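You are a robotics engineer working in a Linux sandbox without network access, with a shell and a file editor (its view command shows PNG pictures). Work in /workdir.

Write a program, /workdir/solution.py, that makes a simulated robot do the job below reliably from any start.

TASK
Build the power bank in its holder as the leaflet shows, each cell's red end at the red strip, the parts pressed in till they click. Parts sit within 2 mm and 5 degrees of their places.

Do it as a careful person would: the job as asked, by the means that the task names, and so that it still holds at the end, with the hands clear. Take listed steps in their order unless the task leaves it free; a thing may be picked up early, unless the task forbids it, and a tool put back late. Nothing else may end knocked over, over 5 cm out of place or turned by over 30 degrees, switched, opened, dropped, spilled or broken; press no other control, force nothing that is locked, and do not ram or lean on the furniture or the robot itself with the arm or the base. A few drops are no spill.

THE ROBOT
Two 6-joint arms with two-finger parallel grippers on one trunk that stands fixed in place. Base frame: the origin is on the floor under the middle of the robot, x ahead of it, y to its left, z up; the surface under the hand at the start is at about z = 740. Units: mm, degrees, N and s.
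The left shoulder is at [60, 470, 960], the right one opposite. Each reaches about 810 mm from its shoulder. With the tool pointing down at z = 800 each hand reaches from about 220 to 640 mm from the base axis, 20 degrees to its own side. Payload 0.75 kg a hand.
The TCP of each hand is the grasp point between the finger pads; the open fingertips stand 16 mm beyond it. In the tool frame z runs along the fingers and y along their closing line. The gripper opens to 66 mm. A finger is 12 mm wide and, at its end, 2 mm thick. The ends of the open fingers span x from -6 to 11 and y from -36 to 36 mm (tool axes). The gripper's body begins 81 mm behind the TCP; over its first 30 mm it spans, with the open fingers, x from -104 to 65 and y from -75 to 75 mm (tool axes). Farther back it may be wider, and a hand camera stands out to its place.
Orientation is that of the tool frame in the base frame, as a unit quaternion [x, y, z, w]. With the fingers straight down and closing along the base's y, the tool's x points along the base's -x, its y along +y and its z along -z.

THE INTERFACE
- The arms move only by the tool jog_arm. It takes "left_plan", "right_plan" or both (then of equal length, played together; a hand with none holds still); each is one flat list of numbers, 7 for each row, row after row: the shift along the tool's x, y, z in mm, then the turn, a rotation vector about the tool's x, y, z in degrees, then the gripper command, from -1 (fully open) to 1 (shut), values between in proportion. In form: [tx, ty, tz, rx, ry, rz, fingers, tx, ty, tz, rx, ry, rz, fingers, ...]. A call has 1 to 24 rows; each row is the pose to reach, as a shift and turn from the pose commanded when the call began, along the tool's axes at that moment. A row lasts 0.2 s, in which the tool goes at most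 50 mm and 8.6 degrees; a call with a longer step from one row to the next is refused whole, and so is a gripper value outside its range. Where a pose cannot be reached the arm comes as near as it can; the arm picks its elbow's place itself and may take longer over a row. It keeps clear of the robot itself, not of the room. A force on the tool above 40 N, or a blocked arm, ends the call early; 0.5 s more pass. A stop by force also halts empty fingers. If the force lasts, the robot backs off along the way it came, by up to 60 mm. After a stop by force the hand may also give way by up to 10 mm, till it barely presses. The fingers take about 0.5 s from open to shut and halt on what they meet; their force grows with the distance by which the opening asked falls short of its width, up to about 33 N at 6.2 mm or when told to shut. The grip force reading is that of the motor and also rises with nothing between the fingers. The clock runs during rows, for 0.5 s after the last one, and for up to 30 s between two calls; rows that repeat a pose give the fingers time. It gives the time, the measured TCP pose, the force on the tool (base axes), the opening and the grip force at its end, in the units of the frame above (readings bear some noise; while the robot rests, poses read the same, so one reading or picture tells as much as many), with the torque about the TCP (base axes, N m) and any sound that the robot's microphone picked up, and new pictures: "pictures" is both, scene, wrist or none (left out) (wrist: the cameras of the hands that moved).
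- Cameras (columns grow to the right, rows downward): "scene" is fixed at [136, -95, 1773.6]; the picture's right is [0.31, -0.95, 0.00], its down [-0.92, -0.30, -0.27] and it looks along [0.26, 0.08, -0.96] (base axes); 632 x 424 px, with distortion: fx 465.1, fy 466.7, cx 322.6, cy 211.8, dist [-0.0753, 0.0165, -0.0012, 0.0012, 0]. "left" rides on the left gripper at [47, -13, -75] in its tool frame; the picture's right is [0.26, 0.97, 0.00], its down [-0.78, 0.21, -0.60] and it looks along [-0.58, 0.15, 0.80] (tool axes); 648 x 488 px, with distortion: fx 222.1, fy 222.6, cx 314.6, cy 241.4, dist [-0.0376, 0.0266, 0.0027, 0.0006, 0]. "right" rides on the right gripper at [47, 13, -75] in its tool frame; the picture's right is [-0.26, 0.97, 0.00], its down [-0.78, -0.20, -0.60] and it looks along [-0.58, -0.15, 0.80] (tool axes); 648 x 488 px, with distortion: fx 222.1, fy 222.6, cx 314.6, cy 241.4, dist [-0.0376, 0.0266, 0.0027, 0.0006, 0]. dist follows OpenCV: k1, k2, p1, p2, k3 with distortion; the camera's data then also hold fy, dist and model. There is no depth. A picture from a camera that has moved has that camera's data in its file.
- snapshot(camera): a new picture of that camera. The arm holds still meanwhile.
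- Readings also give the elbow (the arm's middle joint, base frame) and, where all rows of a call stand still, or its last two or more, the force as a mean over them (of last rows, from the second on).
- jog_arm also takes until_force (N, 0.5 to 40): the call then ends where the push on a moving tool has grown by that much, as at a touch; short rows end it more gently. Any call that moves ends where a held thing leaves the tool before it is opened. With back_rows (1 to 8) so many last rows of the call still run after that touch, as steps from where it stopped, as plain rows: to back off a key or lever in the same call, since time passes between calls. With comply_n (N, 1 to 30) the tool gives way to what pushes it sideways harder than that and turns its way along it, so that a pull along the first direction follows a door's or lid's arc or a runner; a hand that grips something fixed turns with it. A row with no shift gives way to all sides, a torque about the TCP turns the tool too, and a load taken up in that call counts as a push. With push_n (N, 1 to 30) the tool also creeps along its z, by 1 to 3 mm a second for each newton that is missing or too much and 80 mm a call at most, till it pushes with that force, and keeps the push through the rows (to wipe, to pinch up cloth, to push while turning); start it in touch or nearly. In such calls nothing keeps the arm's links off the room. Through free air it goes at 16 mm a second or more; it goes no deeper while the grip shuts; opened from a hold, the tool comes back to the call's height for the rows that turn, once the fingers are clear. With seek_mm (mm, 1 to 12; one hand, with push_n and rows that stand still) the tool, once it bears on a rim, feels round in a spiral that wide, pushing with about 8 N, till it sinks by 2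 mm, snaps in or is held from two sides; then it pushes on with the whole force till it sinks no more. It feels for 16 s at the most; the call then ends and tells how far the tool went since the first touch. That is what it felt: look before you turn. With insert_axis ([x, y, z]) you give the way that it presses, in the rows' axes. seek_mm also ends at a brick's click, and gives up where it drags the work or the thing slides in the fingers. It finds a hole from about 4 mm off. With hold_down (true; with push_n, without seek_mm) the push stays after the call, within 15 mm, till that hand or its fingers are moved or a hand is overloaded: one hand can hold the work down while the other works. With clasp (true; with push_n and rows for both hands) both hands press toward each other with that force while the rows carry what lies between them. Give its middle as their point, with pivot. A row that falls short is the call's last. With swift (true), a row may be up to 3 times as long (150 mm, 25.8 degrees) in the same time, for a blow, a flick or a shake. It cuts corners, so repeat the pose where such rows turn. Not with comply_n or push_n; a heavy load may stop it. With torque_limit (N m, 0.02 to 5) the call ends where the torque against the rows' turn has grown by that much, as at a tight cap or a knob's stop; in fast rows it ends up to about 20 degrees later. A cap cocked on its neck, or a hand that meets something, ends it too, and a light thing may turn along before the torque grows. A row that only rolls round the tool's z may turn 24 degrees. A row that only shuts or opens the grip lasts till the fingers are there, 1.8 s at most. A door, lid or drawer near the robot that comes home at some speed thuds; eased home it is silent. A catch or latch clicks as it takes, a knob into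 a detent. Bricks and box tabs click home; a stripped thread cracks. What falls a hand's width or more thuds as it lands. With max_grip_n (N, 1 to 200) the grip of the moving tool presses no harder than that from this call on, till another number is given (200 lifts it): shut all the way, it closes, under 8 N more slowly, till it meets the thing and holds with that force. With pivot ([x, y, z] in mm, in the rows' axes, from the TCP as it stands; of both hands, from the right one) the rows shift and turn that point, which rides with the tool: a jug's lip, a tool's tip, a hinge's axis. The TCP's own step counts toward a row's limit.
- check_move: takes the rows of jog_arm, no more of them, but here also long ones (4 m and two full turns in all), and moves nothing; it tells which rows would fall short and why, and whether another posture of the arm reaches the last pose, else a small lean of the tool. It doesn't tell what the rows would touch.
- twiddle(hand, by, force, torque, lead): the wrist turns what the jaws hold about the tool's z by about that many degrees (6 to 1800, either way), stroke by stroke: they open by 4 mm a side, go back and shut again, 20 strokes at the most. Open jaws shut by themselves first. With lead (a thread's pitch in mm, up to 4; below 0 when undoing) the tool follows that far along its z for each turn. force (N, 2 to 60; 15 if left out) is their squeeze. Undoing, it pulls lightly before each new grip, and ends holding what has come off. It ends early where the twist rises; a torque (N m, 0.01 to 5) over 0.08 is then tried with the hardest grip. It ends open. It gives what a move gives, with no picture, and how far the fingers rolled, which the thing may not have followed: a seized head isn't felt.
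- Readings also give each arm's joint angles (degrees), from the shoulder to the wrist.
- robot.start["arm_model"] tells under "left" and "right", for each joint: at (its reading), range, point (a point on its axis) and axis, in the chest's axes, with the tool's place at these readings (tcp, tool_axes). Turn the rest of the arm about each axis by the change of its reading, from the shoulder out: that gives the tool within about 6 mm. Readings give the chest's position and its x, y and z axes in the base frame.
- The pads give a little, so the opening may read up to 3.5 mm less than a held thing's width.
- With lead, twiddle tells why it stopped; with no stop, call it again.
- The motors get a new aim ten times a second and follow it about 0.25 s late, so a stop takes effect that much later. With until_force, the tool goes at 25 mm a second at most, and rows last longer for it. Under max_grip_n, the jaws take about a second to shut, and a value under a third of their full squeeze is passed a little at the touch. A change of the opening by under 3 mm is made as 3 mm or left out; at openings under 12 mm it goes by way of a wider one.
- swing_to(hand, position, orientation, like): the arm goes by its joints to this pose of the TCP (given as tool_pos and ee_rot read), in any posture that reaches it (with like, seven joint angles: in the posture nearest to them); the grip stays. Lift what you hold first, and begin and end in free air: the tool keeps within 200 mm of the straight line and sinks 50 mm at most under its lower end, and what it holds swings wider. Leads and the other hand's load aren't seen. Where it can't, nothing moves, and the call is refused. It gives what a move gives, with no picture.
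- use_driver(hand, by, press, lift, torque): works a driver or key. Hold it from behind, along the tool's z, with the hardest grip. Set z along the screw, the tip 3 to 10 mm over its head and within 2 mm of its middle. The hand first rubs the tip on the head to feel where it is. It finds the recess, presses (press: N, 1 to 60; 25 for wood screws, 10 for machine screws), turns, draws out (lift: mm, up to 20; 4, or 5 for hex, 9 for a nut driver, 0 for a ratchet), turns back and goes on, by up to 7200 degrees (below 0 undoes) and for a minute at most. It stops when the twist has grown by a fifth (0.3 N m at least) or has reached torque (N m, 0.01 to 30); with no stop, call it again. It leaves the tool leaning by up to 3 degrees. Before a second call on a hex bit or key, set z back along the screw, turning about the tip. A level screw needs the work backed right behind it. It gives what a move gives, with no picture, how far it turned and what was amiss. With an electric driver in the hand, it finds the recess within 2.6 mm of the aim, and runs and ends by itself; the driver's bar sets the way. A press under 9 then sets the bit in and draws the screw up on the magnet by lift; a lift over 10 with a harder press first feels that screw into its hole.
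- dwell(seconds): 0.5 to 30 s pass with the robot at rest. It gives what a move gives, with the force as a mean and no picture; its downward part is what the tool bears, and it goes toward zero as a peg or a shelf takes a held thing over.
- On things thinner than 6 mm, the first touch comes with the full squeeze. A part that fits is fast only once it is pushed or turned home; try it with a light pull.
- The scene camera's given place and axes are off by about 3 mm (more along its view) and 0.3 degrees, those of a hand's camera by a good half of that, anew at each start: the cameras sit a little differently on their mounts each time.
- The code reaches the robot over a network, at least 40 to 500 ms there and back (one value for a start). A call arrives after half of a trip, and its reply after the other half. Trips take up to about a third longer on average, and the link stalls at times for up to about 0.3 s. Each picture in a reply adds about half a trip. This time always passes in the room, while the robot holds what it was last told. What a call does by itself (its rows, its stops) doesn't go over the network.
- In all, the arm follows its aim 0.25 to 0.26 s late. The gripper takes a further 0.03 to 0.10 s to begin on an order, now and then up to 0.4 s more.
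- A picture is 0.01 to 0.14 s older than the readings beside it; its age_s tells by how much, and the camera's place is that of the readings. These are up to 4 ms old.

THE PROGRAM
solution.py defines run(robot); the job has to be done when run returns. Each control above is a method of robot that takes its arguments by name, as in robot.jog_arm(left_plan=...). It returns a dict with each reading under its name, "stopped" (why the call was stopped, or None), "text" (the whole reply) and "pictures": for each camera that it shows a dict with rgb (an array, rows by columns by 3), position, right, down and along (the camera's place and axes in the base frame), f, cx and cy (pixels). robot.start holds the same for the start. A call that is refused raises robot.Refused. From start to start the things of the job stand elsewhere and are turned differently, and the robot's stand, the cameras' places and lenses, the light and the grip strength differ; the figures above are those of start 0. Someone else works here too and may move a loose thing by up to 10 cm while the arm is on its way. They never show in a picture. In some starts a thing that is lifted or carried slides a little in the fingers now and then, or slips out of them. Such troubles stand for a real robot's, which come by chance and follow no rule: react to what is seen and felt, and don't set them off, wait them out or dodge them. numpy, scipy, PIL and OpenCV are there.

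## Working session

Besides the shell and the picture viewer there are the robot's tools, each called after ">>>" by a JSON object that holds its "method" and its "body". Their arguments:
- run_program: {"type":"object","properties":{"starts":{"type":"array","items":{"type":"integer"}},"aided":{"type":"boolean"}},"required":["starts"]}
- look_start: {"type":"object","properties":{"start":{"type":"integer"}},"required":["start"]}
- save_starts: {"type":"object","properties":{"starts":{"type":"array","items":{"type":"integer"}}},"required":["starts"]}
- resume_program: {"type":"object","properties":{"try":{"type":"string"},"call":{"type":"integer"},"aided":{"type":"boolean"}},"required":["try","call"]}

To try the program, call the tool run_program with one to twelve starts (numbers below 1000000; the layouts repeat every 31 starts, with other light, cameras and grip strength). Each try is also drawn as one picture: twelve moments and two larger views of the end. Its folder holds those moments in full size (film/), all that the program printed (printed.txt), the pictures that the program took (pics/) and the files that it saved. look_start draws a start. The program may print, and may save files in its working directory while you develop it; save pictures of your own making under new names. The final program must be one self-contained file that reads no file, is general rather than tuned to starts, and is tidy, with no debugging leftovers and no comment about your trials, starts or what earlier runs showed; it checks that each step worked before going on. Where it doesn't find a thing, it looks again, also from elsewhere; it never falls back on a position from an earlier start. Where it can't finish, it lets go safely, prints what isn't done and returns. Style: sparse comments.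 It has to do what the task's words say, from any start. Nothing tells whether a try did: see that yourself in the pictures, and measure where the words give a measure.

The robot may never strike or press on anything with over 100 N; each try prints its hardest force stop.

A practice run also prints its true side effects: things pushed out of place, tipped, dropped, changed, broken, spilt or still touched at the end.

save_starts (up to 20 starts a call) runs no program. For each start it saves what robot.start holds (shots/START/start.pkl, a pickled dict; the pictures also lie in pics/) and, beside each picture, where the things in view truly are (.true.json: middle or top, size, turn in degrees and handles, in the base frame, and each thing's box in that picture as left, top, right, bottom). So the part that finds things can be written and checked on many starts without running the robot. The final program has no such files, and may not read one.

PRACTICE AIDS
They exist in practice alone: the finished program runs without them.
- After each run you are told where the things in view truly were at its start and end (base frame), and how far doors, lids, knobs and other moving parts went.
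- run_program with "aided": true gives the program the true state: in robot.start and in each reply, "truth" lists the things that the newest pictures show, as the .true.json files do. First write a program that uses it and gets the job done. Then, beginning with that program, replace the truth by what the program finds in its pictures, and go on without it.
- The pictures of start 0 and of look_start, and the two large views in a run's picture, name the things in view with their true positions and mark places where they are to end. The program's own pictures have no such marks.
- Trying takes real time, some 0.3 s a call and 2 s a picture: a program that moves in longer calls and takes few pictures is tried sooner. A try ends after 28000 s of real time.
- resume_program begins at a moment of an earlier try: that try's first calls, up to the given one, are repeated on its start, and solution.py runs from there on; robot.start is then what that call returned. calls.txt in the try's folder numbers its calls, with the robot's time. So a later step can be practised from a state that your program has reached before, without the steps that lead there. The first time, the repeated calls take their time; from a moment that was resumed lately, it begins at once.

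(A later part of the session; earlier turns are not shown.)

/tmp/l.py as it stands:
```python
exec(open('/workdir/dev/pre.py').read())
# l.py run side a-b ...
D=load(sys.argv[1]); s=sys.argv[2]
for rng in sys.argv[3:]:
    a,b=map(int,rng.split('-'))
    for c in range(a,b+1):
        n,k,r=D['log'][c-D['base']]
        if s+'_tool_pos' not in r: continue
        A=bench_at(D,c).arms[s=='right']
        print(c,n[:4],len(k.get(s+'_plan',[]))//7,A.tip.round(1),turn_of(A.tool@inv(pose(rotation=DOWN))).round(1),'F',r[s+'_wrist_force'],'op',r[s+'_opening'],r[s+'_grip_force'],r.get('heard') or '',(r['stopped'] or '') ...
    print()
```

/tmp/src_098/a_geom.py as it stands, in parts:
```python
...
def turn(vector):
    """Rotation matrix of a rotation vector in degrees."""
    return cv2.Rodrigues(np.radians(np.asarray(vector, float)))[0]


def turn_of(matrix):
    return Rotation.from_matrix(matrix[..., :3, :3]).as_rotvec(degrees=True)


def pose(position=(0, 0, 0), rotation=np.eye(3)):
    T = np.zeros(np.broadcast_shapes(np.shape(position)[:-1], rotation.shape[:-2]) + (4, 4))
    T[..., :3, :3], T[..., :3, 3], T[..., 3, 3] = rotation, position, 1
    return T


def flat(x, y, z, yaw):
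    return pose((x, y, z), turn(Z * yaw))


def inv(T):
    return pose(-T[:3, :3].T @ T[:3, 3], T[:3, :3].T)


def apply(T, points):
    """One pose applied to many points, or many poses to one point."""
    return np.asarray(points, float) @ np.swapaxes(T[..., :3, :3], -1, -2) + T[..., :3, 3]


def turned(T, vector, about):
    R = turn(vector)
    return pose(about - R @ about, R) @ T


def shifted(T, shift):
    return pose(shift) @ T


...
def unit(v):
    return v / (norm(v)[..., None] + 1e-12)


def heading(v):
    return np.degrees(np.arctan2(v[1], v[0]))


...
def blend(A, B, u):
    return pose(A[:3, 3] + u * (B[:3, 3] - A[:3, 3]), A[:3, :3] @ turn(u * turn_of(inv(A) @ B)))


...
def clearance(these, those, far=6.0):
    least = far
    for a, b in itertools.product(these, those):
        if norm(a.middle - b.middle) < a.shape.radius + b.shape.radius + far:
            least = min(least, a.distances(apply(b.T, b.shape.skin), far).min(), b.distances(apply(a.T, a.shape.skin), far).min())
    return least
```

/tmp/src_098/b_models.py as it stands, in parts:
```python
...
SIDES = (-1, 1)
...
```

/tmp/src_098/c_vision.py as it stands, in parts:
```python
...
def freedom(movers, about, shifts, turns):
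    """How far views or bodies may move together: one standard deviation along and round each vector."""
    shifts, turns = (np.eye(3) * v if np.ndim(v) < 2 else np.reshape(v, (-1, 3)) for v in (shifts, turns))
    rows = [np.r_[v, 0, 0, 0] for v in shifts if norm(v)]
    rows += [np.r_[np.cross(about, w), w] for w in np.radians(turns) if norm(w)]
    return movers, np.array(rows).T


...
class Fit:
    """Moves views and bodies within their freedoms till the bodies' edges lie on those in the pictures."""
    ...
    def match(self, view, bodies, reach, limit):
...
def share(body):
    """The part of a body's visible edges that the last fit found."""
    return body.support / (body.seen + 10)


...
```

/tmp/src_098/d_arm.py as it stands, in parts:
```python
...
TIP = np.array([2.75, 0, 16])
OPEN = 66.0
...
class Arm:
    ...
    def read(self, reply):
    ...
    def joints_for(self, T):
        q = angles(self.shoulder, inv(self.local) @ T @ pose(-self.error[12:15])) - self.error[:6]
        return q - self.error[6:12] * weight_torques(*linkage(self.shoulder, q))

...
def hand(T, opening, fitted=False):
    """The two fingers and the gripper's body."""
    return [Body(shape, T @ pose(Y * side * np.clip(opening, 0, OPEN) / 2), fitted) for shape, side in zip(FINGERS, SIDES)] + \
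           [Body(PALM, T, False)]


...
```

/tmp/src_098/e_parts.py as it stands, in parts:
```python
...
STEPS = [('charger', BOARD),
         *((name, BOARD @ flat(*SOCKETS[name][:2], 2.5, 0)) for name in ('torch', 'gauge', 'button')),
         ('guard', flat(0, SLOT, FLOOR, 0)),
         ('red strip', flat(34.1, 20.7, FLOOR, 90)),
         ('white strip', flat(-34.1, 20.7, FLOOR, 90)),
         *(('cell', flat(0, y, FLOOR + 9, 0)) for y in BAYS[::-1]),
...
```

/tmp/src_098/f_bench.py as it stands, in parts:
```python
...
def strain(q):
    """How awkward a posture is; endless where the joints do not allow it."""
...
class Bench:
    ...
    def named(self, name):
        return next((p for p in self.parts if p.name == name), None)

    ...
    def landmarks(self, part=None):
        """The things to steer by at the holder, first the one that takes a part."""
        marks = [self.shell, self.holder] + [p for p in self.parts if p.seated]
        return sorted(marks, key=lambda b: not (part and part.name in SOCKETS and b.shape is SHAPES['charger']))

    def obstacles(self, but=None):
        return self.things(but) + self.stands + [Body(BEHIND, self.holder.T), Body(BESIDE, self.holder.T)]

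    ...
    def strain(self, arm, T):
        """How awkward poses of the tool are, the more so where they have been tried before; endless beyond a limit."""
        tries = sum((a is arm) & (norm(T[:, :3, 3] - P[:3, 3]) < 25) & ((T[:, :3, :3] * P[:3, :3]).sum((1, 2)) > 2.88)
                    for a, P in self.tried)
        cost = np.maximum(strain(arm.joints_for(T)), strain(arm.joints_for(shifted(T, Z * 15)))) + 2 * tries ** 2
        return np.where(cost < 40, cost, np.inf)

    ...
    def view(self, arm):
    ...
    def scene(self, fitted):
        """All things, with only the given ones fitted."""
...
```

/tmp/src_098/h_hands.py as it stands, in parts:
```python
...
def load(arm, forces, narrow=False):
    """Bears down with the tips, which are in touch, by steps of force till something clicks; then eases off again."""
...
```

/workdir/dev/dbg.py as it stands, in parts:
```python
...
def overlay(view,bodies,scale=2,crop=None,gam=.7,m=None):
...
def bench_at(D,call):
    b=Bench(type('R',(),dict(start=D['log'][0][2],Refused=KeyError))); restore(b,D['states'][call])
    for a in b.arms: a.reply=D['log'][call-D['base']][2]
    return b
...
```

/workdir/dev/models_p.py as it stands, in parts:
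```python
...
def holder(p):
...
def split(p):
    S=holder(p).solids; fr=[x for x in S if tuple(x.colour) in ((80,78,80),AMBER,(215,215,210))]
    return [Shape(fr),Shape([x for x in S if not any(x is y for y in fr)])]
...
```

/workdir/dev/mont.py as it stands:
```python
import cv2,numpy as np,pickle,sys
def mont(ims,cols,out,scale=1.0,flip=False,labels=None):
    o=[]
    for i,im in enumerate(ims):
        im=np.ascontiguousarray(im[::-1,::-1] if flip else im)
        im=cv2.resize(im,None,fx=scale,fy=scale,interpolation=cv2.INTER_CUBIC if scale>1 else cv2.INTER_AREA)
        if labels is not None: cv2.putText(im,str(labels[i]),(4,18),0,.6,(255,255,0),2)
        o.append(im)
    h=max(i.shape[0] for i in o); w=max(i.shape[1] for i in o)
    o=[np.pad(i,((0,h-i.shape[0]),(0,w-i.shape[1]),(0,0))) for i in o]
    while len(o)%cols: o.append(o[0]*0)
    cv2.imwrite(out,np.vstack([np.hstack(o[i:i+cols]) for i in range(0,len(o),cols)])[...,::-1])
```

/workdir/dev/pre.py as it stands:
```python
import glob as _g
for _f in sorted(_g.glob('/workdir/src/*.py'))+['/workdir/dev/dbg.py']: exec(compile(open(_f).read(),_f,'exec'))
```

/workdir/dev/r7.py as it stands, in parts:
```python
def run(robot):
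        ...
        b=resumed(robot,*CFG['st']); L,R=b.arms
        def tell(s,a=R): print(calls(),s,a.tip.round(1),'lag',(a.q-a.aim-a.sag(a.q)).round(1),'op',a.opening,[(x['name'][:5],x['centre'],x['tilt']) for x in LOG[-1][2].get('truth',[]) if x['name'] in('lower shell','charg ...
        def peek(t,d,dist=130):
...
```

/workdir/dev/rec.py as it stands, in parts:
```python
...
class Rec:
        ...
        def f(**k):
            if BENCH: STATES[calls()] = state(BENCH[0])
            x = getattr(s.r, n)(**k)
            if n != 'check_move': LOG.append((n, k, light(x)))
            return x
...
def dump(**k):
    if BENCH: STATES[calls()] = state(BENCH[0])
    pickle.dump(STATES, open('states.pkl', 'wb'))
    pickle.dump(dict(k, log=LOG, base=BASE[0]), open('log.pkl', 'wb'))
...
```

```bash
cd /workdir; awk '$1>=672' runs/106_start340/trace.txt | cut -c1-230; python /tmp/l.py 106_start340 left 684-697;  python /tmp/l.py 106_start340 right 684-697; echo; awk '$1>=714' runs/106_start344/trace.txt | cut -c1-230
```

```text
672  pressed home cell True
672 DONE cell
673  look [ 0.07 -0.02 -1.  ] 151
673 EXAMINE lid True [376.5   6.5 764.2] z[-0.01 -0.01  1.  ] h-35 true [375   5 767] t0 y-125 760-773
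673  clasp left [ 0.07 -0.34 -0.94] [-1.    0.   -0.07] [0.1 0.1 0.1 0.1 0.1 0.1 0.1 0.2 0.1]
673  clasp right [ 0.06  0.41 -0.91] [ 1.   -0.    0.07] [0.5 0.  0.  0.  0.  0.1 0.1 0.6 0.5]
675  bearing True [-2.   0.6  0. ] sh 0.73 
677  bearing True [ 0.2 -0.1 -1.5] sh 0.85 
678  bearing True [ 0.  -0.3  0.3] sh 0.74 
678  bearing True [-0.   0.4  0.2] sh 0.82 
682  lid [-161.3   -9.2   -8.3] [  1.   -0.1 -35.3] sh 0.74 0.00 [-0.2 60.7 16. ] [ -0.9 -61.   19.4] true [374   5 767] t0 y-125 760-774
683  lid [-163.7  -10.4   22.3] [  0.2  -0.2 -35.1] sh 0.81 0.00 [-0.8 60.5 15.7] [ -0.6 -60.9  19.1] true [372   5 797] t1 y-125 790-805
685  lid [  0.4 -16.5  31. ] [-5.9 -1.  12.6] sh 0.76 0.64 [-7.6 62.6 12.6] [  6.6 -64.1  21.1] true [535  -1 805] t6 y-78 789-821
686  lid [ 0.9 -8.7 16. ] [ 0.4 -1.5  5. ] sh 0.88 0.67 [-10.7  63.9  13.9] [  9.6 -65.1  20.3] true [535   6 790] t2 y-85 781-799
687  lid [-1.3  2.9  8.7] [-0.2  0.4  0.9] sh 0.89 0.73 [-10.5  63.9  14. ] [ 10.1 -65.3  20.5] true [533  18 783] t0 y-89 776-791
688  lid [-1.3  1.9  4.3] [-1.2  0.3  0.6] sh 0.90 0.79 [-10.4  63.7  13.4] [ 10.5 -66.   20.9] true [533  17 778] t1 y-89 771-786
689  lid [-2.1  3.5  5.2] [-0.8 -0.6 -0. ] sh 0.92 0.82 [-10.   63.2  13.2] [ 10.2 -65.8  20.8] true [532  19 778] t2 y-90 770-786
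690  lid [-2.   4.3  5.4] [-0.7 -3.8  0.1] sh 0.93 0.78 [-10.8  62.9  13.1] [ 11.1 -66.2  20.4] true [531  19 778] t6 y-90 766-789
692  lid [-9.   4.4  4.5] [ -2.3 -12.    6. ] sh 0.85 0.65 [-14.3  63.8  10.3] [ 16.8 -68.8  16. ] true [524  19 778] t13 y-84 759-797
696  look [ 0.57 -0.1  -0.81] 143
696 SETBACK in inspect_lid the lid is not on the shell
700  look [ 0.09 -0.01 -1.  ] 154
700 EXAMINE lid True [509.1  25.5 770.3] z[-0.16 -0.01  0.99] h-7 true [507  25 774] t13 y-96 759-790
700  clasp left [ 0.07 -0.28 -0.96] [ 1.   -0.    0.07] [0.  0.  0.  0.  0.1 0.1 0.2 0.3 0.2]
684 jog_ 24 [513.8  60.  805.5] [-18.4  -1.2  -3.9] F [-17.2, 19.4, 0.4] op 65.9 0.9  
685 jog_ 1 [516.   60.6 802.9] [-19.7  -0.3  -4. ] F [-17.3, 19.6, -0.3] op 65.9 0.1  
686 jog_ 14 [521.2  70.6 796. ] [-13.6   2.9 -16.3] F [-13.0, 16.0, 1.3] op 65.9 0.2  
687 jog_ 9 [524.1  83.4 788.5] [-14.4   5.4 -20. ] F [-5.1, 11.6, 1.8] op 65.9 0.1  
688 jog_ 6 [524.4  82.5 782.3] [-14.2   5.3 -20. ] F [13.3, -1.2, -0.6] op 65.9 0.8  
689 jog_ 6 [524.6  83.7 783.3] [-12.7   5.4 -19.6] F [-8.0, 15.4, -1.3] op 65.9 1.0  
690 jog_ 6 [523.   84.2 782.8] [-12.1   5.4 -17.8] F [-1.7, 10.0, -0.9] op 65.9 0.6  
691 jog_ 7 [508.   83.9 784.7] [-12.5   9.5 -15.7] F [9.7, -0.4, 0.2] op 65.9 0.6  
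692 jog_ 14 [505.4  83.2 774.3] [-12.    7.6 -16.2] F [13.7, -6.4, 0.5] op 65.9 0.3  
693 jog_ 8 [527.  105.1 777.4] [-12.4   6.7 -13.9] F [10.5, -6.7, 0.4] op 65.9 0.0  
694 jog_ 20 [518.7 108.  802.5] [-12.5   6.9 -14.5] F [1.9, -1.7, -5.8] op 65.9 0.1  
695 jog_ 0 [518.7 108.  802.5] [-12.5   6.9 -14.5] F [3.8, -2.6, -5.2] op 65.9 0.1  
696 jog_ 12 [525.2  41.5 828.3] [ -7.2 -26.3   2.9] F [3.7, -2.5, 2.4] op 65.9 0.0  
697 swin 0 [532.9  48.7 827.6] [ -6.  -25.6   3.7] F [4.1, -5.8, -1.8] op 65.9 0.1  

684 jog_ 24 [556.3 -58.7 822.1] [ -9.1 -36.4 175.9] F [-16.7, -17.3, 2.2] op 65.9 0.1  
685 jog_ 1 [557.6 -58.2 824.6] [ -7.8 -34.6 176.2] F [-15.7, -17.1, 3.2] op 65.9 0.3  
686 jog_ 14 [553.1 -56.  802.1] [ -9.9 -39.9 161.2] F [13.9, 0.0, -4.8] op 65.9 0.0  
687 jog_ 9 [547.3 -45.3 795.3] [ -8.6 -37.6 156.4] F [-13.5, -19.4, 2.6] op 65.9 0.1  
688 jog_ 6 [547.4 -46.7 792.4] [ -8.5 -37.9 155.2] F [16.2, 4.1, -4.9] op 65.9 0.4  
689 jog_ 6 [545.3 -45.1 793. ] [ -8.  -39.8 154.8] F [16.2, 5.2, -4.3] op 65.9 0.2  
690 jog_ 6 [545.1 -44.7 793.2] [ -7.  -41.  154.7] F [4.2, -3.1, -1.8] op 65.9 0.1  
691 jog_ 7 [543.8 -44.3 795.1] [ -1.4 -41.2 154.2] F [-13.8, -14.3, 2.9] op 65.9 0.3  
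692 jog_ 14 [548.2 -44.9 792.9] [ -4.8 -42.1 154. ] F [-8.9, -10.3, 5.0] op 65.9 0.1  
693 jog_ 8 [539.5 -44.4 786.4] [ -2.2 -41.  154.6] F [-9.0, -6.4, 2.9] op 65.9 0.1  
694 jog_ 20 [535.5 -49.6 816.5] [ -3.3 -41.3 154.9] F [0.9, 0.7, -6.5] op 65.9 0.0  
695 jog_ 21 [ 396.6 -463.6  979.3] [-12.5  -5.5 137.6] F [8.6, 0.4, 0.7] op 65.9 0.1  
696 jog_ 0 [ 396.6 -463.6  979.3] [-12.5  -5.5 137.6] F [8.4, 1.2, 0.3] op 65.9 0.2  
697 swin 0 [ 396.6 -463.6  979.3] [-12.5  -5.5 137.6] F [6.8, 1.0, 0.5] op 65.9 0.1  


714  pressed home cell True
714 DONE cell
715  look [ 0.07 -0.03 -1.  ] 146
715 EXAMINE lid True [377.  -84.6 765.4] z[-0.01 -0.01  1.  ] h-8 true [375 -78 767] t0 y-98 760-773
715  clasp left [ 0.12 -0.47 -0.87] [ 0.99 -0.    0.14] [0.1 0.1 0.1 0.1 0.1 0.1 0.1 0.4 0.3]
715  clasp right [ 0.    0.28 -0.96] [ 1. -0.  0.] [0.1 0.  0.  0.  0.  0.  0.  0.3 0.2]
716  bearing True [-0.3 -1.6  1.4] sh 0.87 
717  bearing True [ 1.7 -3.1  0.1] sh 0.88 
718  bearing True [ 0.  -0.3 -0.7] sh 0.87 
718  bearing True [-0.1  0.5 -0.3] sh 0.80 
722  lid [-158.2  -44.1   -7.1] [ 0.6 -0.5 -8.1] sh 0.81 0.00 [-3.1 62.5 20.5] [ -0.1 -59.4  15.3] true [376 -78 767] t0 y-98 760-773
723  lid [-159.7  -44.8   24.9] [-0.9 -0.7 -6.5] sh 0.82 0.00 [-3.7 62.2 19.1] [  0.2 -59.8  16. ] true [375 -78 798] t2 y-97 789-807
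724  lid [-2.3 -0.8 32.4] [-2.8  0.4  2.3] sh 0.80 0.72 [-5.2 62.1 17.4] [  1.7 -59.5  15.4] true [532 -37 799] t2 y-88 790-809
725  lid [ 0.   2.3 19.3] [ 0.5  0.7 -1. ] sh 0.81 0.76 [-4.5 61.7 16.8] [  1.1 -59.1  14.6] true [535 -35 782] t2 y-91 772-792
726  lid [ 0.9  1.5 14. ] [-0.7  1.  -0.5] sh 0.83 0.74 [-4.2 61.3 15.2] [  1.3 -59.6  15. ] true [536 -36 774] t1 y-90 766-782
727  lid [ 1.1  1.5 14.1] [-1.3  1.4 -0.2] sh 0.82 0.75 [-2.9 61.  12.9] [  1.8 -59.8  14.3] true [536 -35 774] t0 y-90 767-780
728  lid [ 0.5  0.6 14.9] [-1.5  1.4 -0.5] sh 0.85 0.69 [-2.  60.8 10.6] [  4.1 -59.6   7.6] true [535 -36 774] t0 y-90 767-780
729  lid [ 0.7  0.1 14.9] [-1.9  1.4 -0.5] sh 0.86 0.75 [-1.7 60.7  9.3] [  4.3 -59.9   6.8] true [535 -36 774] t0 y-90 767-781
731 SETBACK in lay_lid stopped in row 5 (right hand): the force on the tool passed its limit at 40 N (the readings are from after the
738  look [ 0.23  0.04 -0.97] 149
738 EXAMINE lid True [538.6 -39.7 773. ] z[0.01 0.01 1.  ] h0 true [537 -33 774] t0 y-89 767-782
739  look [ 0.58 -0.06 -0.81] 147
739  overhang [3.6 1.5 2. ] [-0.7  1.5  1.5] 0.98 true [537 -33 774] t0 y-89 767-782
742  bearing True [-0.5  0.4  1.4] sh 0.99 
749 SETBACK in wipe stopped in row 4 (left hand): the force on the tool passed its limit at 40 N (the readings are from after the 
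754  look [ 0.21  0.03 -0.98] 156
754 EXAMINE lid True [537.2 -42.3 772.1] z[0.01 0.   1.  ] h-1 true [535 -35 774] t0 y-91 767-781
755  look [ 0.58 -0.05 -0.82] 149
755  overhang [-0.3 -0.8  0.9] [ 1.1 -0.8  1.7] 0.98 true [535 -35 774] t0 y-91 767-781
757  bearing True [ 0.4 -0.9  0.1] sh 0.95 
765  wiped -1.0 -1
766  look [ 0.66  0.08 -0.75] 150
766  overhang [ 0.1 -0.   0.6] [-0.6 -0.   1.3] 0.98 true [535 -35 774] t0 y-90 767-781
767  bearing True [-0.7  0.   0.6] sh 0.93 
777  load True 4 [-0.9 -0.6 -1.6] [14.3, 13.6, 26.7] 
778 DONE lid
```

```bash
cd /workdir && cat /tmp/v.py; cat dev/pre.py; sed -n '/^def freedom/,/^def share/p' src/c_vision.py | head -120
```

```text
exec(open('/workdir/dev/pre.py').read())
# usage: v.py run call,call,... [half scale cols]   (nearest earlier picture of each call)
D=load(sys.argv[1]); base=D['base']; ims=[]; lab=[]
half=int(sys.argv[3]) if len(sys.argv)>3 else 70; sc=float(sys.argv[4]) if len(sys.argv)>4 else 3
for c in map(int,sys.argv[2].split(',')):
    while not D['log'][c-base][2].get('pictures'): c-=1
    n,k,r=D['log'][c-base]
    for side,p in r.get('pictures',{}).items():
        v=View(p,MOUNTS.get(side)); ims.append(crop(v,TIP+Z*3,half,sc) if half else cv2.resize(p['rgb'][::-1,::-1],None,fx=sc,fy=sc)); lab.append(c)
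mont(ims,min(len(ims),int(sys.argv[5]) if len(sys.argv)>5 else 3),'/tmp/v.png',labels=lab)
import glob as _g
for _f in sorted(_g.glob('/workdir/src/*.py'))+['/workdir/dev/dbg.py']: exec(compile(open(_f).read(),_f,'exec'))
def freedom(movers, about, shifts, turns):
    """How far views or bodies may move together: one standard deviation along and round each vector."""
    shifts, turns = (np.eye(3) * v if np.ndim(v) < 2 else np.reshape(v, (-1, 3)) for v in (shifts, turns))
    rows = [np.r_[v, 0, 0, 0] for v in shifts if norm(v)]
    rows += [np.r_[np.cross(about, w), w] for w in np.radians(turns) if norm(w)]
    return movers, np.array(rows).T


def settle(J, place, quality, weight, theta, delta, widths):
    """Robust least squares for each row of delta, with the matches weighted anew at each width."""
    for width in widths:
        w = quality * np.exp(-0.5 * ((place - (delta @ J.T)[..., None]) / width) ** 2)
        total = w.sum(2)
        gain = weight / (total + 0.15) / max(width, 0.8) ** 2
        H = ((gain * total)[:, None] * J.T) @ J + np.eye(len(theta))
        delta = np.linalg.solve(H, ((gain * (w * place).sum(2)) @ J - theta)[..., None])[..., 0]
    score = np.log1p(total / 0.15) @ weight - 0.5 * ((theta + delta) ** 2).sum(1)
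    best = score.argmax()
    return delta[best], H[best], score[best]


class Fit:
    """Moves views and bodies within their freedoms till the bodies' edges lie on those in the pictures."""

    def __init__(self, scenes, freedoms, reaches=(16, 6, 3), limit=700):
        count = sum(basis.shape[1] for _, basis in freedoms) + 1  # the last lets small things look larger or smaller
        self.maps, column = {}, 0
        for movers, basis in freedoms:
            for mover in movers:
                self.maps.setdefault(mover, np.zeros((6, count)))[:, column:column + basis.shape[1]] = basis
            column += basis.shape[1]
        start = {mover: mover.T for mover in self.maps}
        self.theta, self.H, self.score = np.zeros(count), np.eye(count), 0
        for body in (b for _, bodies in scenes for b in bodies):
            body.support = body.seen = 0
        for reach in reaches:
            self.matches = [m for view, bodies in scenes if (m := self.match(view, bodies, reach, limit))]
            if not self.matches:
                return
            J, place, quality, weight = (np.concatenate([m[key] for m in self.matches])
                                         for key in ('J', 'place', 'quality', 'weight'))
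            if reach > 8:
                i = np.arange(0, len(J), len(J) // 350 + 1)
                data = J[i], place[i], quality[i], weight[i] * len(J) / len(i), self.theta
                delta, _, _ = settle(*data, self.guesses(*data, reach), np.linspace(reach / 5, 1.2, 7))
            else:
                delta, self.H, self.score = settle(J, place, quality, weight, self.theta, np.zeros((1, count)),
                                                   np.linspace(reach / 3, reach / 5, 5))
            self.theta = np.r_[(self.theta + delta)[:-1], 0]
            for mover, M in self.maps.items():
                mover.T = screw(M @ self.theta) @ start[mover]
        for m in self.matches:
            m['miss'] = m['place'] - (m['J'] @ delta)[:, None]
            m['good'] = (m['quality'] * (np.abs(m['miss']) < 1.2)).max(1) > 0.25
            for b, body in enumerate(m['bodies']):
                body.seen += m['length'][m['body'] == b].sum()
                body.support += m['length'][(m['body'] == b) & m['good']].sum()

    def match(self, view, bodies, reach, limit):
        bodies = bodies + view.fingers
        e = view.edge_points(bodies, limit)
        if not len(e['c']):
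            return None
        e['place'], e['quality'] = view.crossings(e, reach)
        pull = np.c_[e['normal'], -(e['normal'] * e['n']).sum(1)] * view.f[0] / e['c'][:, 2:] @ view.T[:3, :3].T
        points = apply(view.T, e['c'])
        rate = np.c_[pull, np.cross(points, pull)]
        still = np.zeros((6, len(self.theta)))
        e['J'] = np.zeros((len(rate), len(self.theta)))
        for b, body in enumerate(bodies):
            i = e['body'] == b
            e['J'][i] = rate[i] @ (self.maps.get(body, still) - self.maps.get(view, still))
            e['J'][i, -1] = 0.03 * ((points[i] - body.middle) * pull[i]).sum(1) * (body.shape.radius < 20)
        e['weight'] = np.minimum(e['length'], 6) / 4 * np.minimum(norm(e['step']) / 70, 1)
        return dict(e, view=view, bodies=bodies, pull=pull)

    @staticmethod
    def guesses(J, place, quality, weight, theta, reach):
        draws = np.random.default_rng(0).normal(size=(2500, len(theta))) * np.linspace(0, 1.3, 2500)[:, None] ** 0.3
        k = np.arange(-reach - 6, reach + 7)
        table = (quality[:, None] * np.exp(-0.5 * ((place[:, None] - k[:, None]) / (reach / 6)) ** 2)).sum(2)
        bins = np.clip(np.rint(draws @ J.T).astype(int) - k[0], 0, len(k) - 1)
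        score = np.log1p(table / 0.15)[np.arange(len(J)), bins] @ weight - 0.5 * ((theta + draws) ** 2).sum(1)
        return draws[np.r_[0, np.argsort(-score)[:24]]]

    def doubt(self, mover, point, other=None):
        """Covariance of the shift at a point and of the turn in degrees, of one mover against another."""
        M = self.maps.get(mover, 0) - self.maps.get(other, 0)
        M = np.r_[M[:3] + np.cross(M[3:].T, point).T, np.degrees(M[3:])]
        return M @ np.linalg.solve(self.H, M.T)


def share(body):
```

```bash
cd /workdir && grep -n "^def " dev/dbg.py; sed -n '/^def bench_at/,/^def /p;/^def draw/,/^def /p;/^def overlay/,/^def /p' dev/dbg.py | head -60; grep -h " lid \[" runs/09[39]*/trace.txt runs/10[56]*/trace.txt | python -c "
import sys,re
import numpy as np
out=[];run=[]
for l in sys.stdin:
    m=re.match(r'(\d+)\s+lid \[(.*?)\] \[(.*?)\] sh (\S+) (\S+) \[(.*?)\] \[(.*?)\] true \[(.*?)\]',l)
    if not m: continue
    e=np.array(m[2].split(),float); t=np.array(m[8].split(),float); a=np.array(m[3].split(),float)
    hl=np.array(m[6].split(),float); hr=np.array(m[7].split(),float)
    if float(m[5])==0 and e[2]<0:
        if run: print(' '.join(run))
        run=['yaw%4.0f'%a[2]]
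    run.append('%.0f(%.0f)'%(e[2]-(t[2]-773),hl[0]-hr[0]))
print(' '.join(run))
"
```

```text
5:def overlay(view,bodies,scale=2,crop=None,gam=.7,m=None):
15:def paramfit(build,p,keys,fits,pick,prior=2.0):
41:def show(p,sd=None): print(','.join(f'{k}={v:.2f}'+(f'[{sd[k]:.1f}]' if sd and sd.get(k,0)>.1 else '') for k,v in p.items()))
42:def crop(view,c,half,scale,gam=.8):
47:def arm_of(reply,side):
50:def replay_aims(D,side):
62:def truth(s):
68:def rundir(run): return _g.glob('/workdir/runs/'+(run if '_' in str(run) else '%03d_*'%int(run)))[0]
73:def load(run):
82:def bench_at(D,call):
86:def bench_of(D,run,name):
88:def views_of(D,b,idx):
94:def ortho(v,T,hx,hy,z,s=3):
def overlay(view,bodies,scale=2,crop=None,gam=.7,m=None):
    im=(255*(view.rgb.clip(0,255)/255.)**gam).astype(np.uint8)
    im=cv2.resize(im,None,fx=scale,fy=scale,interpolation=cv2.INTER_CUBIC)
    if m is None: m=view.edge_points(bodies,3000); good=np.ones(len(m['n']),bool)
    else: good=m['good']
    px=(view.pixels(m['n'])+.5)*scale-.5
    for p,g in zip(px,good): cv2.circle(im,tuple(int(round(v*16)) for v in p),8,(255,255,0) if g else (255,0,255),-1,cv2.LINE_8,4)
    if crop is not None:
        c,w,h=crop; c=view.project(c)*scale; x=int(np.clip(c[0]-w/2,0,im.shape[1]-w)); y=int(np.clip(c[1]-h/2,0,im.shape[0]-h)); im=im[y:y+h,x:x+w]
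    return im
def paramfit(build,p,keys,fits,pick,prior=2.0):
def bench_at(D,call):
    b=Bench(type('R',(),dict(start=D['log'][0][2],Refused=KeyError))); restore(b,D['states'][call])
    for a in b.arms: a.reply=D['log'][call-D['base']][2]
    return b
def bench_of(D,run,name):
yaw  10 -2(1) -1(2) -1(5) -1(8) -2(7) -1(6) -0(5) 0(4) -1(4)
yaw   9 -3(-1) -2(-1) 2(3) 0(3) 1(3) 5(4) 9(4) 11(4) 12(4)
yaw  -8 -2(-2) -1(-3) 1(-6) 1(-5) 1(-5) 0(-5)
yaw   3 -2(-1) -0(-1) 0(-0) -0(-0) -0(-0) 0(-1)
yaw  -2 -1(1) -1(1) -1(0) -2(1) -2(2) -2(2) -1(1) -1(2)
yaw  -5 -2(0) -1(1) -1(-2) -2(-0) -2(0) -1(0) -2(1)
yaw -14 -4(-1) -3(-2) 1(-8) -1(-9) -1(-7) -1(-6) -1(-4) -0(-3) -1(-3)
yaw   0 -2(-1) -3(1) -0(1) 0(-0) 0(-3) 0(-0) 0(0) -0(0)
yaw  -1 -2(1) -2(1) 0(0) -1(0) 2(1) -3(-0) -2(-1) -3(-1) -2(-1)
yaw  -4 1(1) 2(-0) 0(-1) 0(-1) 0(-1) 1(-2) 0(-1) -0(-1)
yaw  -6 -0(-2) 0(-3) -0(-5) 0(-5) 0(-7) -1(-4) 0(-3) -1(-1) -0(-2)
yaw -17 -1(-1) 0(-2) -0(-10) -1(-8) -1(-10) -2(-10) -1(-9) 0(-10)
yaw  19 -0(-7) 0(-8) -1(2) -1(3) -1(3) -1(0) -1(-0) -1(-1) -0(-1)
yaw   8 -2(-2) -1(-3) -0(1) 0(2) -0(1) 0(1) 0(1)
yaw -18 -0(0) -0(-0) -1(-8) -0(-10) -1(-11) -0(-10)
yaw   4 -1(-0) -1(-1) 0(1) -0(2) 0(2) 0(2)
yaw -21 -0(2) 0(2) -2(-7) 0(-8) 0(-9) -0(-9) 0(-9) 0(-9)
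yaw  -7 -2(-3) -1(-4) -0(-8) 0(-7) 0(-8) 2(-8) 9(-7)
yaw -35 -2(1) -2(-0) -1(-14) -1(-20) -1(-21) -1(-21) 0(-20) 0(-22) -0(-31)
yaw -13 -2(0) -1(-2) -1(-6) -1(-7) -0(-8) -0(-7) -1(-7)
yaw   9 -2(-3) -1(-3) -1(-1) -1(1) -1(1) -0(0)
yaw  -5 -1(-1) 0(-1) -1(-3) -1(-2) 1(-3) -0(-5) 0(-5) 0(-5) 0(-5)
yaw  -8 -1(-3) -0(-4) 6(-7) 10(-6) 13(-6) 13(-5) 14(-6) 14(-6)
```

```bash
cd /workdir && cat > /tmp/o.py <<'EOF'
exec(open('/workdir/dev/pre.py').read())
D=load(sys.argv[1]); ims=[]
for c in map(int,sys.argv[2].split(',')):
    b=bench_at(D,c); lid=b.named('lid')
    print(c,[ (a.side,a.local[:3,3].round(1),(apply(a.local,a.tip)-a.tip).round(1),turn_of(a.local).round(1)) for a in b.arms], b.shell.T[:3,3], b.holder.T[:3,3])
    for a in b.arms:
        v=b.view(a); bodies=b.scene([lid]+b.landmarks())
        ims.append(overlay(v,bodies,2,(lid.middle+Y*a.sign*40,900,560)))
mont(ims,2,'/tmp/v.png')
EOF
python /tmp/o.py 106_start344 724,725
```

```text
724 [('left', array([-20.9, -14.4,  19.4]), array([0.8, 1.8, 4.3]), array([-1.5,  1.5, -0.5])), ('right', array([-16.2,  -6.2,  18.2]), array([1.4, 1.5, 7.3]), array([-0.6,  1.2, -0.1]))] [537.06 -41.66 740.  ] [537.06 -41.66 740.  ]
725 [('left', array([-32.2, -23.7,  31.5]), array([1.1, 2.1, 7.2]), array([-2.2,  2.4, -0.4])), ('right', array([-28.5, -13.4,  31. ]), array([ 1.5,  2.2, 11.8]), array([-1.1,  2.2,  0. ]))] [537.06 -41.66 740.  ] [537.06 -41.66 740.  ]
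```

View /tmp/v.png

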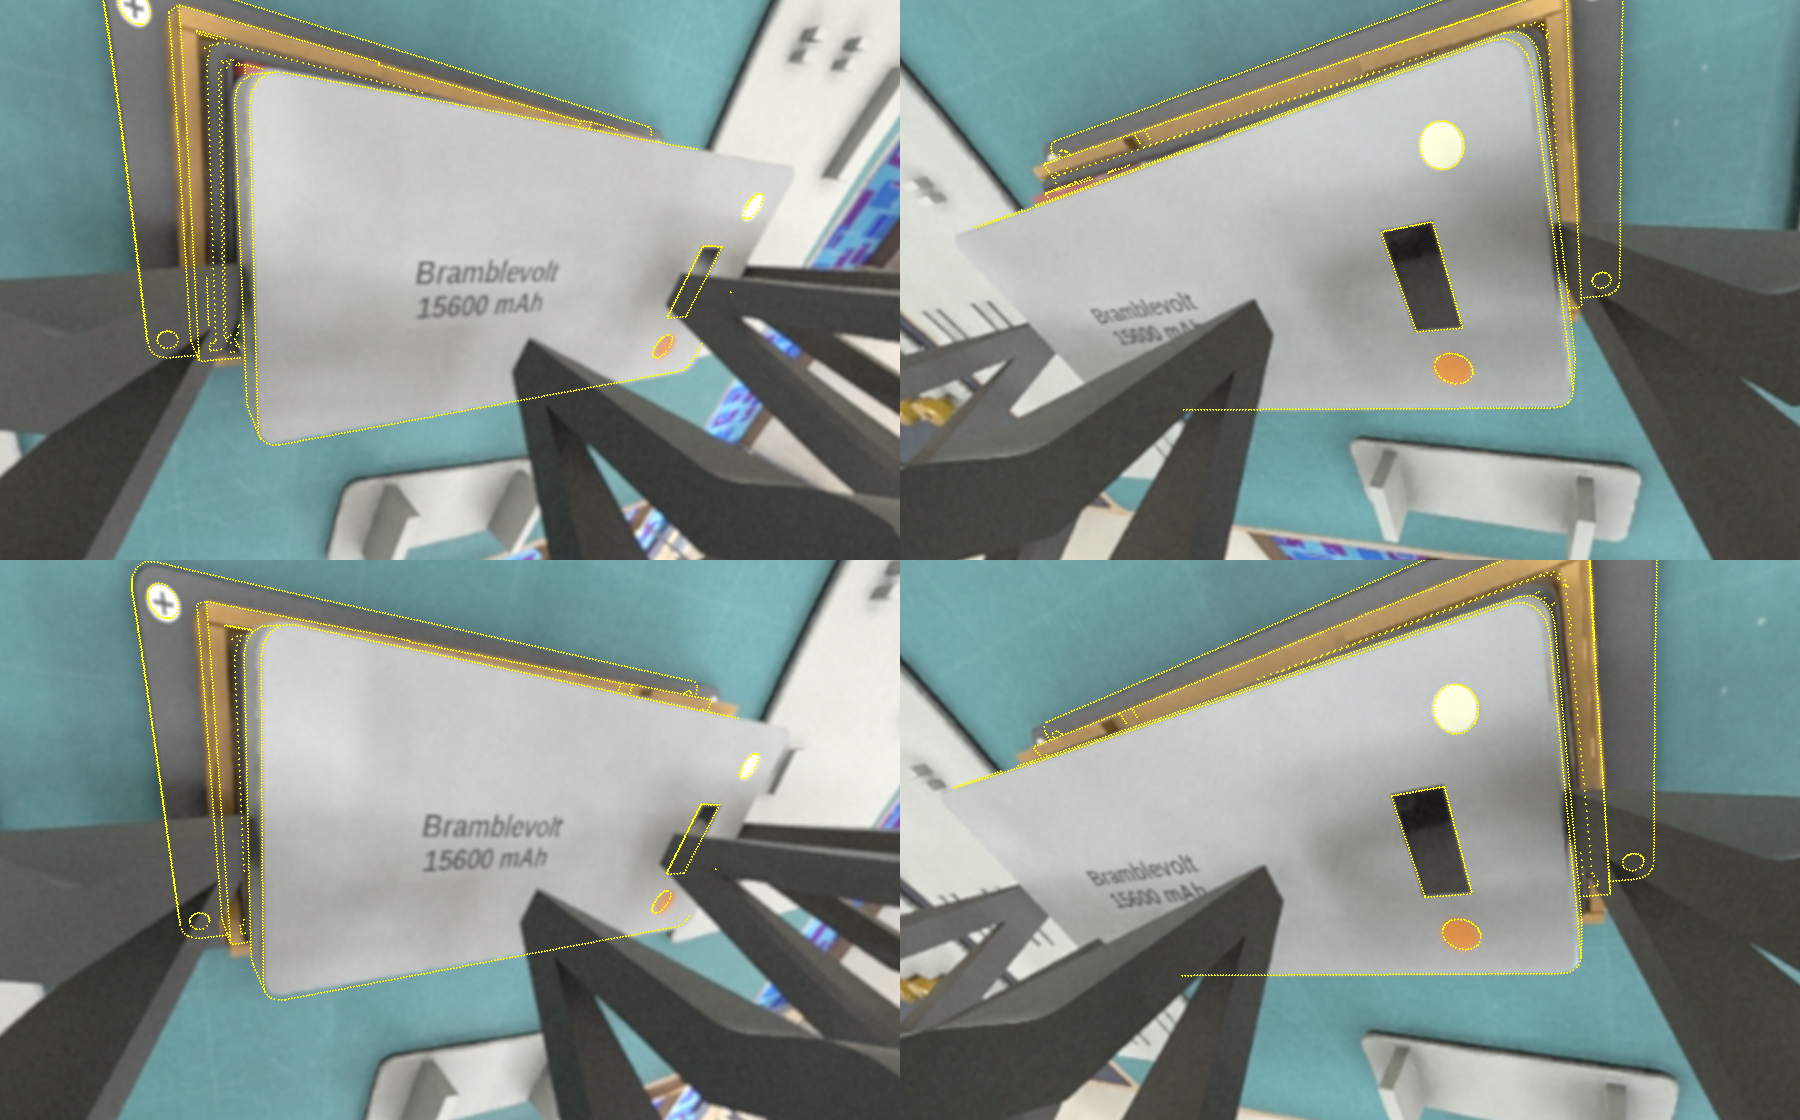

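```bash
cd /workdir && cat > /tmp/lidfit.py <<'EOF'
exec(open('/workdir/dev/pre.py').read())
import re,glob,pickle
def fl(bench, lid, holds, marks, base, common, turns):
    if base is not None:
        for arm,L in zip(bench.arms,base): arm.local=L
    views, bodies = [bench.view(arm) for arm in bench.arms], bench.scene([lid, *marks])
    cameras = [view.T for view in views]
    T = blend(*(arm.tool @ inv(hold) for arm, hold in holds.items()), 0.5)
    span, own = bench.arms[0].tip - bench.arms[1].tip, np.subtract(*(apply(T @ hold, TIP) for hold in holds.values()))
    lid.T = turned(T, np.degrees(np.cross(unit(own), unit(span))), apply(T, lid.shape.middle))
    for size in (1.5, 4):
        freedoms = [freedom([view], arm.tip, 0.9, 0.3) for view, arm in zip(views, bench.arms)]
        freedoms += [freedom([lid], lid.middle, size, lid.T[:3, :3].T * [[size / 2], [1.5 * size], [size / 2]])]
        freedoms += [freedom(views + [lid], lid.middle, common, turns)] * bool(marks)
        Fit([(view, bodies) for view in views], freedoms, (int(10 * size), 8, 3))
        if share(lid) > 0.55: break
    for arm, view, camera in zip(bench.arms, views, cameras):
        arm.local = view.T @ inv(camera) @ arm.local
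    return {arm: inv(lid.T) @ arm.tool for arm in bench.arms}
V={'old':(0,2,0.6),'keep':(1,2,0.6),'z':(0,(2,2,0.3),(0.2,0.2,0.6)),'keepz':(1,(2,2,0.3),(0.2,0.2,0.6))}
E={k:[] for k in V}
for d in sorted(glob.glob('runs/09[39]_*')+glob.glob('runs/10[56]_*'))[int(sys.argv[1])::2]:
    rows=[re.match(r'(\d+)\s+lid \[(.*?)\] \[(.*?)\] sh (\S+) (\S+) .* true \[(.*?)\]',l) for l in open(d+'/trace.txt')]
    rows=[m for m in rows if m]
    if len(rows)<3: continue
    seq=[]
    for m in rows[2:]:
        if float(m[5])==0: break
        seq.append((int(m[1]),np.array(m[6].split(),float)))
    D=load(d[5:]); tr=[t for t in D['log'][seq[-1][0]][2]['truth'] if t['name']=='lower shell']
    centre=np.array([np.round((seq[-1][1][0]-485)/50)*50+485,np.round((seq[-1][1][1]-15)/50)*50+15,773])
    line=d[5:]
    for name,(keep,common,turns) in V.items():
        b=bench_at(D,int(rows[1][1])); lid=b.named('lid'); holds={a:inv(lid.T)@a.tool for a in b.arms}; base=[a.local for a in b.arms]
        place=b.shell.T@STEPS[-1][1]; es=[]
        for c,t in seq:
            for a in b.arms: a.read(D['log'][c][2])
            holds=fl(b,lid,holds,b.landmarks(),base if keep else None,common,turns)
            es.append(lid.middle-apply(place,lid.shape.middle)-(t-centre))
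        es=np.array(es); E[name]+=list(es[1:])
        line+=' | %s %s'%(name,np.abs(es[1:]).max(0).round(1))
    print(line,flush=True)
pickle.dump(E,open('/tmp/E%s.pkl'%sys.argv[1],'wb'))
EOF
(python /tmp/lidfit.py 0 > /tmp/a0.txt 2>&1 &  python /tmp/lidfit.py 1 > /tmp/a1.txt 2>&1; wait); cat /tmp/a0.txt /tmp/a1.txt | cut -c1-150; python -c "
import pickle,numpy as np
A,B=[pickle.load(open('/tmp/E%d.pkl'%k,'rb')) for k in (0,1)]
for k in A: e=np.array(A[k]+B[k]); print(k,e.mean(0).round(2),e.std(0).round(2),np.abs(e).max(0).round(1))"
```

```text
093_start311 | old [0.9 1.1 1.8] | keep [0.8 1.1 1.9] | z [0.5 1.  1.2] | keepz [0.5 1.1 1.5]
093_start317 | old [ 0.5  2.3 12.3] | keep [0.6 1.9 0.8] | z [0.6 0.6 0.8] | keepz [0.7 1.6 0.8]
093_start319 | old [0.5 0.7 0.5] | keep [0.6 0.7 0.7] | z [0.5 0.8 0.4] | keepz [0.5 0.8 0.5]
099_start321 | old [1.5 1.  2.2] | keep [1.5 0.6 1.9] | z [1.5 0.7 2.1] | keepz [1.4 0.6 1. ]
099_start323 | old [0.3 0.8 0.4] | keep [0.4 1.8 0.7] | z [0.4 0.7 0.3] | keepz [0.5 1.7 0.7]
099_start325 | old [0.6 0.3 0.6] | keep [0.6 0.3 0.7] | z [0.6 0.3 0.6] | keepz [0.6 0.3 1. ]
105_start327 | old [0.8 0.3 1.5] | keep [0.7 0.3 1.2] | z [0.8 0.3 1.5] | keepz [0.7 0.4 0.8]
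105_start329 | old [0.7 0.5 0.4] | keep [0.7 0.5 0.5] | z [0.4 0.6 0.4] | keepz [0.7 0.5 0.4]
105_start331 | old [0.3 0.4 0.3] | keep [0.4 0.5 0.3] | z [0.3 0.4 0.2] | keepz [0.4 0.6 0.5]
106_start339 | old [0.8 2.  8.7] | keep [0.8 0.2 0.6] | z [0.8 2.1 4. ] | keepz [0.7 2.6 3.8]
106_start341 | old [0.5 0.5 1.1] | keep [0.5 0.5 1. ] | z [0.6 0.5 1.3] | keepz [0.7 0.4 0.7]
106_start343 | old [0.3 0.6 0.7] | keep [0.4 0.7 0.6] | z [0.3 0.6 0.6] | keepz [0.3 0.7 0.5]
093_start318 | old [0.5 0.6 0.7] | keep [0.5 0.5 0.6] | z [0.5 0.5 0.6] | keepz [0.4 0.5 0.6]
093_start320 | old [2.1 0.6 2. ] | keep [2.2 0.4 2. ] | z [1.9 1.7 1.9] | keepz [1.9 0.5 0.8]
099_start322 | old [0.4 0.4 1. ] | keep [0.5 0.4 1. ] | z [0.4 0.4 0.9] | keepz [0.6 0.3 1. ]
099_start324 | old [1.7 3.8 3. ] | keep [1.7 1.4 4.9] | z [1.7 1.2 3. ] | keepz [1.6 1.  2.8]
099_start326 | old [0.5 0.4 0.7] | keep [ 0.6  2.9 12. ] | z [0.5 0.4 0.5] | keepz [0.7 2.4 5.6]
105_start328 | old [0.7 0.7 1.1] | keep [0.7 1.  1.6] | z [0.7 0.5 1. ] | keepz [0.6 0.7 1.3]
105_start330 | old [0.5 0.9 0.7] | keep [0.5 0.8 0.7] | z [0.5 1.  0.6] | keepz [0.5 0.7 0.4]
105_start332 | old [0.3 0.6 0.2] | keep [0.3 0.8 0.3] | z [0.3 0.5 0.3] | keepz [0.2 0.5 0.2]
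106_start340 | old [1.5 0.5 1.3] | keep [1.4 0.5 1.1] | z [1.5 0.4 1.2] | keepz [1.2 0.5 1. ]
106_start342 | old [1.1 0.7 1.1] | keep [1.  0.8 1.2] | z [0.8 0.7 1. ] | keepz [0.8 0.7 0.6]
106_start344 | old [ 0.8  2.5 13.9] | keep [ 0.4  2.5 11.3] | z [0.5 0.8 0.8] | keepz [0.4 0.6 1. ]
old [-0.15  0.22  0.59] [0.7  0.81 3.5 ] [ 2.1  3.8 13.9]
keep [-0.2  -0.02 -0.07] [0.68 0.67 2.35] [ 2.2  2.9 12. ]
z [-0.18  0.03 -0.35] [0.65 0.53 0.92] [1.9 2.1 4. ]
keepz [-0.28 -0.11 -0.14] [0.58 0.55 0.91] [1.9 2.6 5.6]
```

```bash
cd /workdir && python - <<'EOF'
s=open('/tmp/lidfit.py').read()
s=s.replace("def fl(bench, lid, holds, marks, base, common, turns):","def fl(bench, lid, holds, marks, base, common, turns, own_s, own_t):")
s=s.replace("arm.tip, 0.9, 0.3)","arm.tip, own_s, own_t)")
s=s.replace("V={'old':(0,2,0.6),'keep':(1,2,0.6),'z':(0,(2,2,0.3),(0.2,0.2,0.6)),'keepz':(1,(2,2,0.3),(0.2,0.2,0.6))}",
 "V={'a':(0,(2,2,0),(0,0,0.6),0.9,0.3),'b':(0,(2,2,0),(0,0,0.6),(0.9,0.9,0.4),0.3),'c':(0,(2,2,0),(0,0,0.6),0.6,0.2),'d':(0,(2,2,0.3),(0.2,0.2,0.6),0.6,0.2)}")
s=s.replace("(keep,common,turns)","(keep,common,turns,os_,ot)").replace("common,turns)\n            es","common,turns,os_,ot)\n            es")
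open('/tmp/lidfit.py','w').write(s)
EOF
(python /tmp/lidfit.py 0 > /tmp/a0.txt 2>&1 &  python /tmp/lidfit.py 1 > /tmp/a1.txt 2>&1; wait); cat /tmp/a0.txt /tmp/a1.txt | grep -E "317|339|324|326|344|320|321|Err"| cut -c1-150; python -c "
import pickle,numpy as np
A,B=[pickle.load(open('/tmp/E%d.pkl'%k,'rb')) for k in (0,1)]
for k in A: e=np.array(A[k]+B[k]); print(k,e.mean(0).round(2),e.std(0).round(2),np.abs(e).max(0).round(1))"
```

```text
093_start317 | a [0.6 0.6 0.7] | b [0.7 1.3 2.4] | c [0.9 0.6 0.7] | d [0.6 0.6 0.8]
099_start321 | a [1.5 0.7 2.2] | b [1.5 0.6 1.9] | c [1.4 0.6 1.9] | d [1.5 0.7 2.2]
106_start339 | a [0.8 0.3 0.7] | b [0.8 0.3 0.2] | c [0.7 1.5 0.7] | d [0.8 0.3 0.3]
093_start320 | a [1.9 1.7 2.9] | b [1.2 1.9 5. ] | c [1.6 1.7 2.2] | d [1.7 0.7 1.6]
099_start324 | a [1.6 1.1 3. ] | b [1.5 2.5 2.9] | c [1.5 1.2 1.9] | d [1.7 1.2 2.9]
099_start326 | a [0.5 0.4 0.6] | b [0.5 0.4 2.2] | c [0.6 0.4 0.6] | d [0.5 0.4 0.6]
106_start344 | a [0.5 0.7 0.4] | b [0.5 0.7 0.8] | c [0.5 1.1 0.4] | d [0.4 1.1 0.5]
a [-0.2  -0.02 -0.45] [0.62 0.46 0.76] [1.9 1.7 3. ]
b [-0.15 -0.08  0.04] [0.54 0.61 1.02] [1.5 2.5 5. ]
c [-0.24 -0.11 -0.33] [0.56 0.48 0.63] [1.6 1.7 2.2]
d [-0.18 -0.05 -0.38] [0.61 0.42 0.72] [1.7 1.2 2.9]
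```

```bash
cd /workdir && cat > /tmp/c.py <<'EOF'
exec(open('/workdir/dev/pre.py').read())
D=load('106_start340'); b=bench_at(D,700); lid=b.named('lid'); place=b.shell.T@STEPS[-1][1]
print(lid.T.round(2), place[:3,3], lid.shape.high, lid.shape.low if hasattr(lid.shape,'low') else '')
raised, above = flat(*lid.T[:2, 3], place[2, 3] + 28, heading(lid.T[:3, 0])), shifted(place, Z * 28)
places = np.array([lid.T, *(blend(raised, above, u) for u in np.linspace(0, 1, 7)), place])
around=b.obstacles(lid)
for arm in b.arms:
  for h in (6,8,10):
    best=[]
    for tilt, lean, flip in itertools.product(range(16, 48, 4), range(-24, 25, 4), SIDES):
        z = turn(-Y * lean) @ turn(-X * tilt * arm.sign) @ -Z
        x = unit(np.cross(z, Y)) * flip
        R = np.c_[x, np.cross(z, x), z]
        T = pose((0, 92 * arm.sign, h) - R @ (TIP + Y * OPEN / 2 * np.sign(R[1, 1]) * arm.sign), R)
        c=strain(arm.joints_for(places @ T)).max()
        if c<10:
            H=hand(lid.T@T,OPEN); best.append((round(clearance(H[:2],around),1),round(clearance(H[2:],around),1),tilt,lean,flip,round(c,1)))
    print(arm.side,h,len(best),[tuple(map(float,v)) for v in sorted(best)[::-1][:3]])
EOF
python /tmp/c.py
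```

```text
[[  0.98   0.11  -0.16 510.11]
 [ -0.12   0.99  -0.01  25.52]
 [  0.16   0.02   0.99 763.87]
 [  0.     0.     0.     1.  ]] [537.08  16.83 765.9 ] [39.  92.  13.1] [-39. -92.   0.]
left 6 100 [(6.0, 6.0, 44.0, 24.0, 1.0, 2.0), (6.0, 6.0, 44.0, 24.0, -1.0, 1.9), (6.0, 6.0, 44.0, 20.0, 1.0, 1.6)]
left 8 101 [(6.0, 6.0, 44.0, 24.0, 1.0, 2.0), (6.0, 6.0, 44.0, 24.0, -1.0, 1.9), (6.0, 6.0, 44.0, 20.0, 1.0, 1.6)]
left 10 100 [(6.0, 6.0, 44.0, 24.0, 1.0, 2.0), (6.0, 6.0, 44.0, 24.0, -1.0, 1.9), (6.0, 6.0, 44.0, 20.0, 1.0, 1.6)]
right 6 88 [(0.8, 6.0, 16.0, 24.0, 1.0, 0.3), (0.8, 6.0, 16.0, 24.0, -1.0, 0.3), (0.7, 6.0, 20.0, 24.0, 1.0, 1.2)]
right 8 89 [(2.6, 6.0, 16.0, 20.0, 1.0, 0.2), (2.6, 6.0, 16.0, 20.0, -1.0, 0.2), (2.5, 6.0, 20.0, 20.0, 1.0, 0.6)]
right 10 89 [(3.5, 6.0, 16.0, 24.0, 1.0, 0.3), (3.5, 6.0, 16.0, 20.0, 1.0, 0.2), (3.4, 6.0, 20.0, 24.0, 1.0, 1.1)]
```

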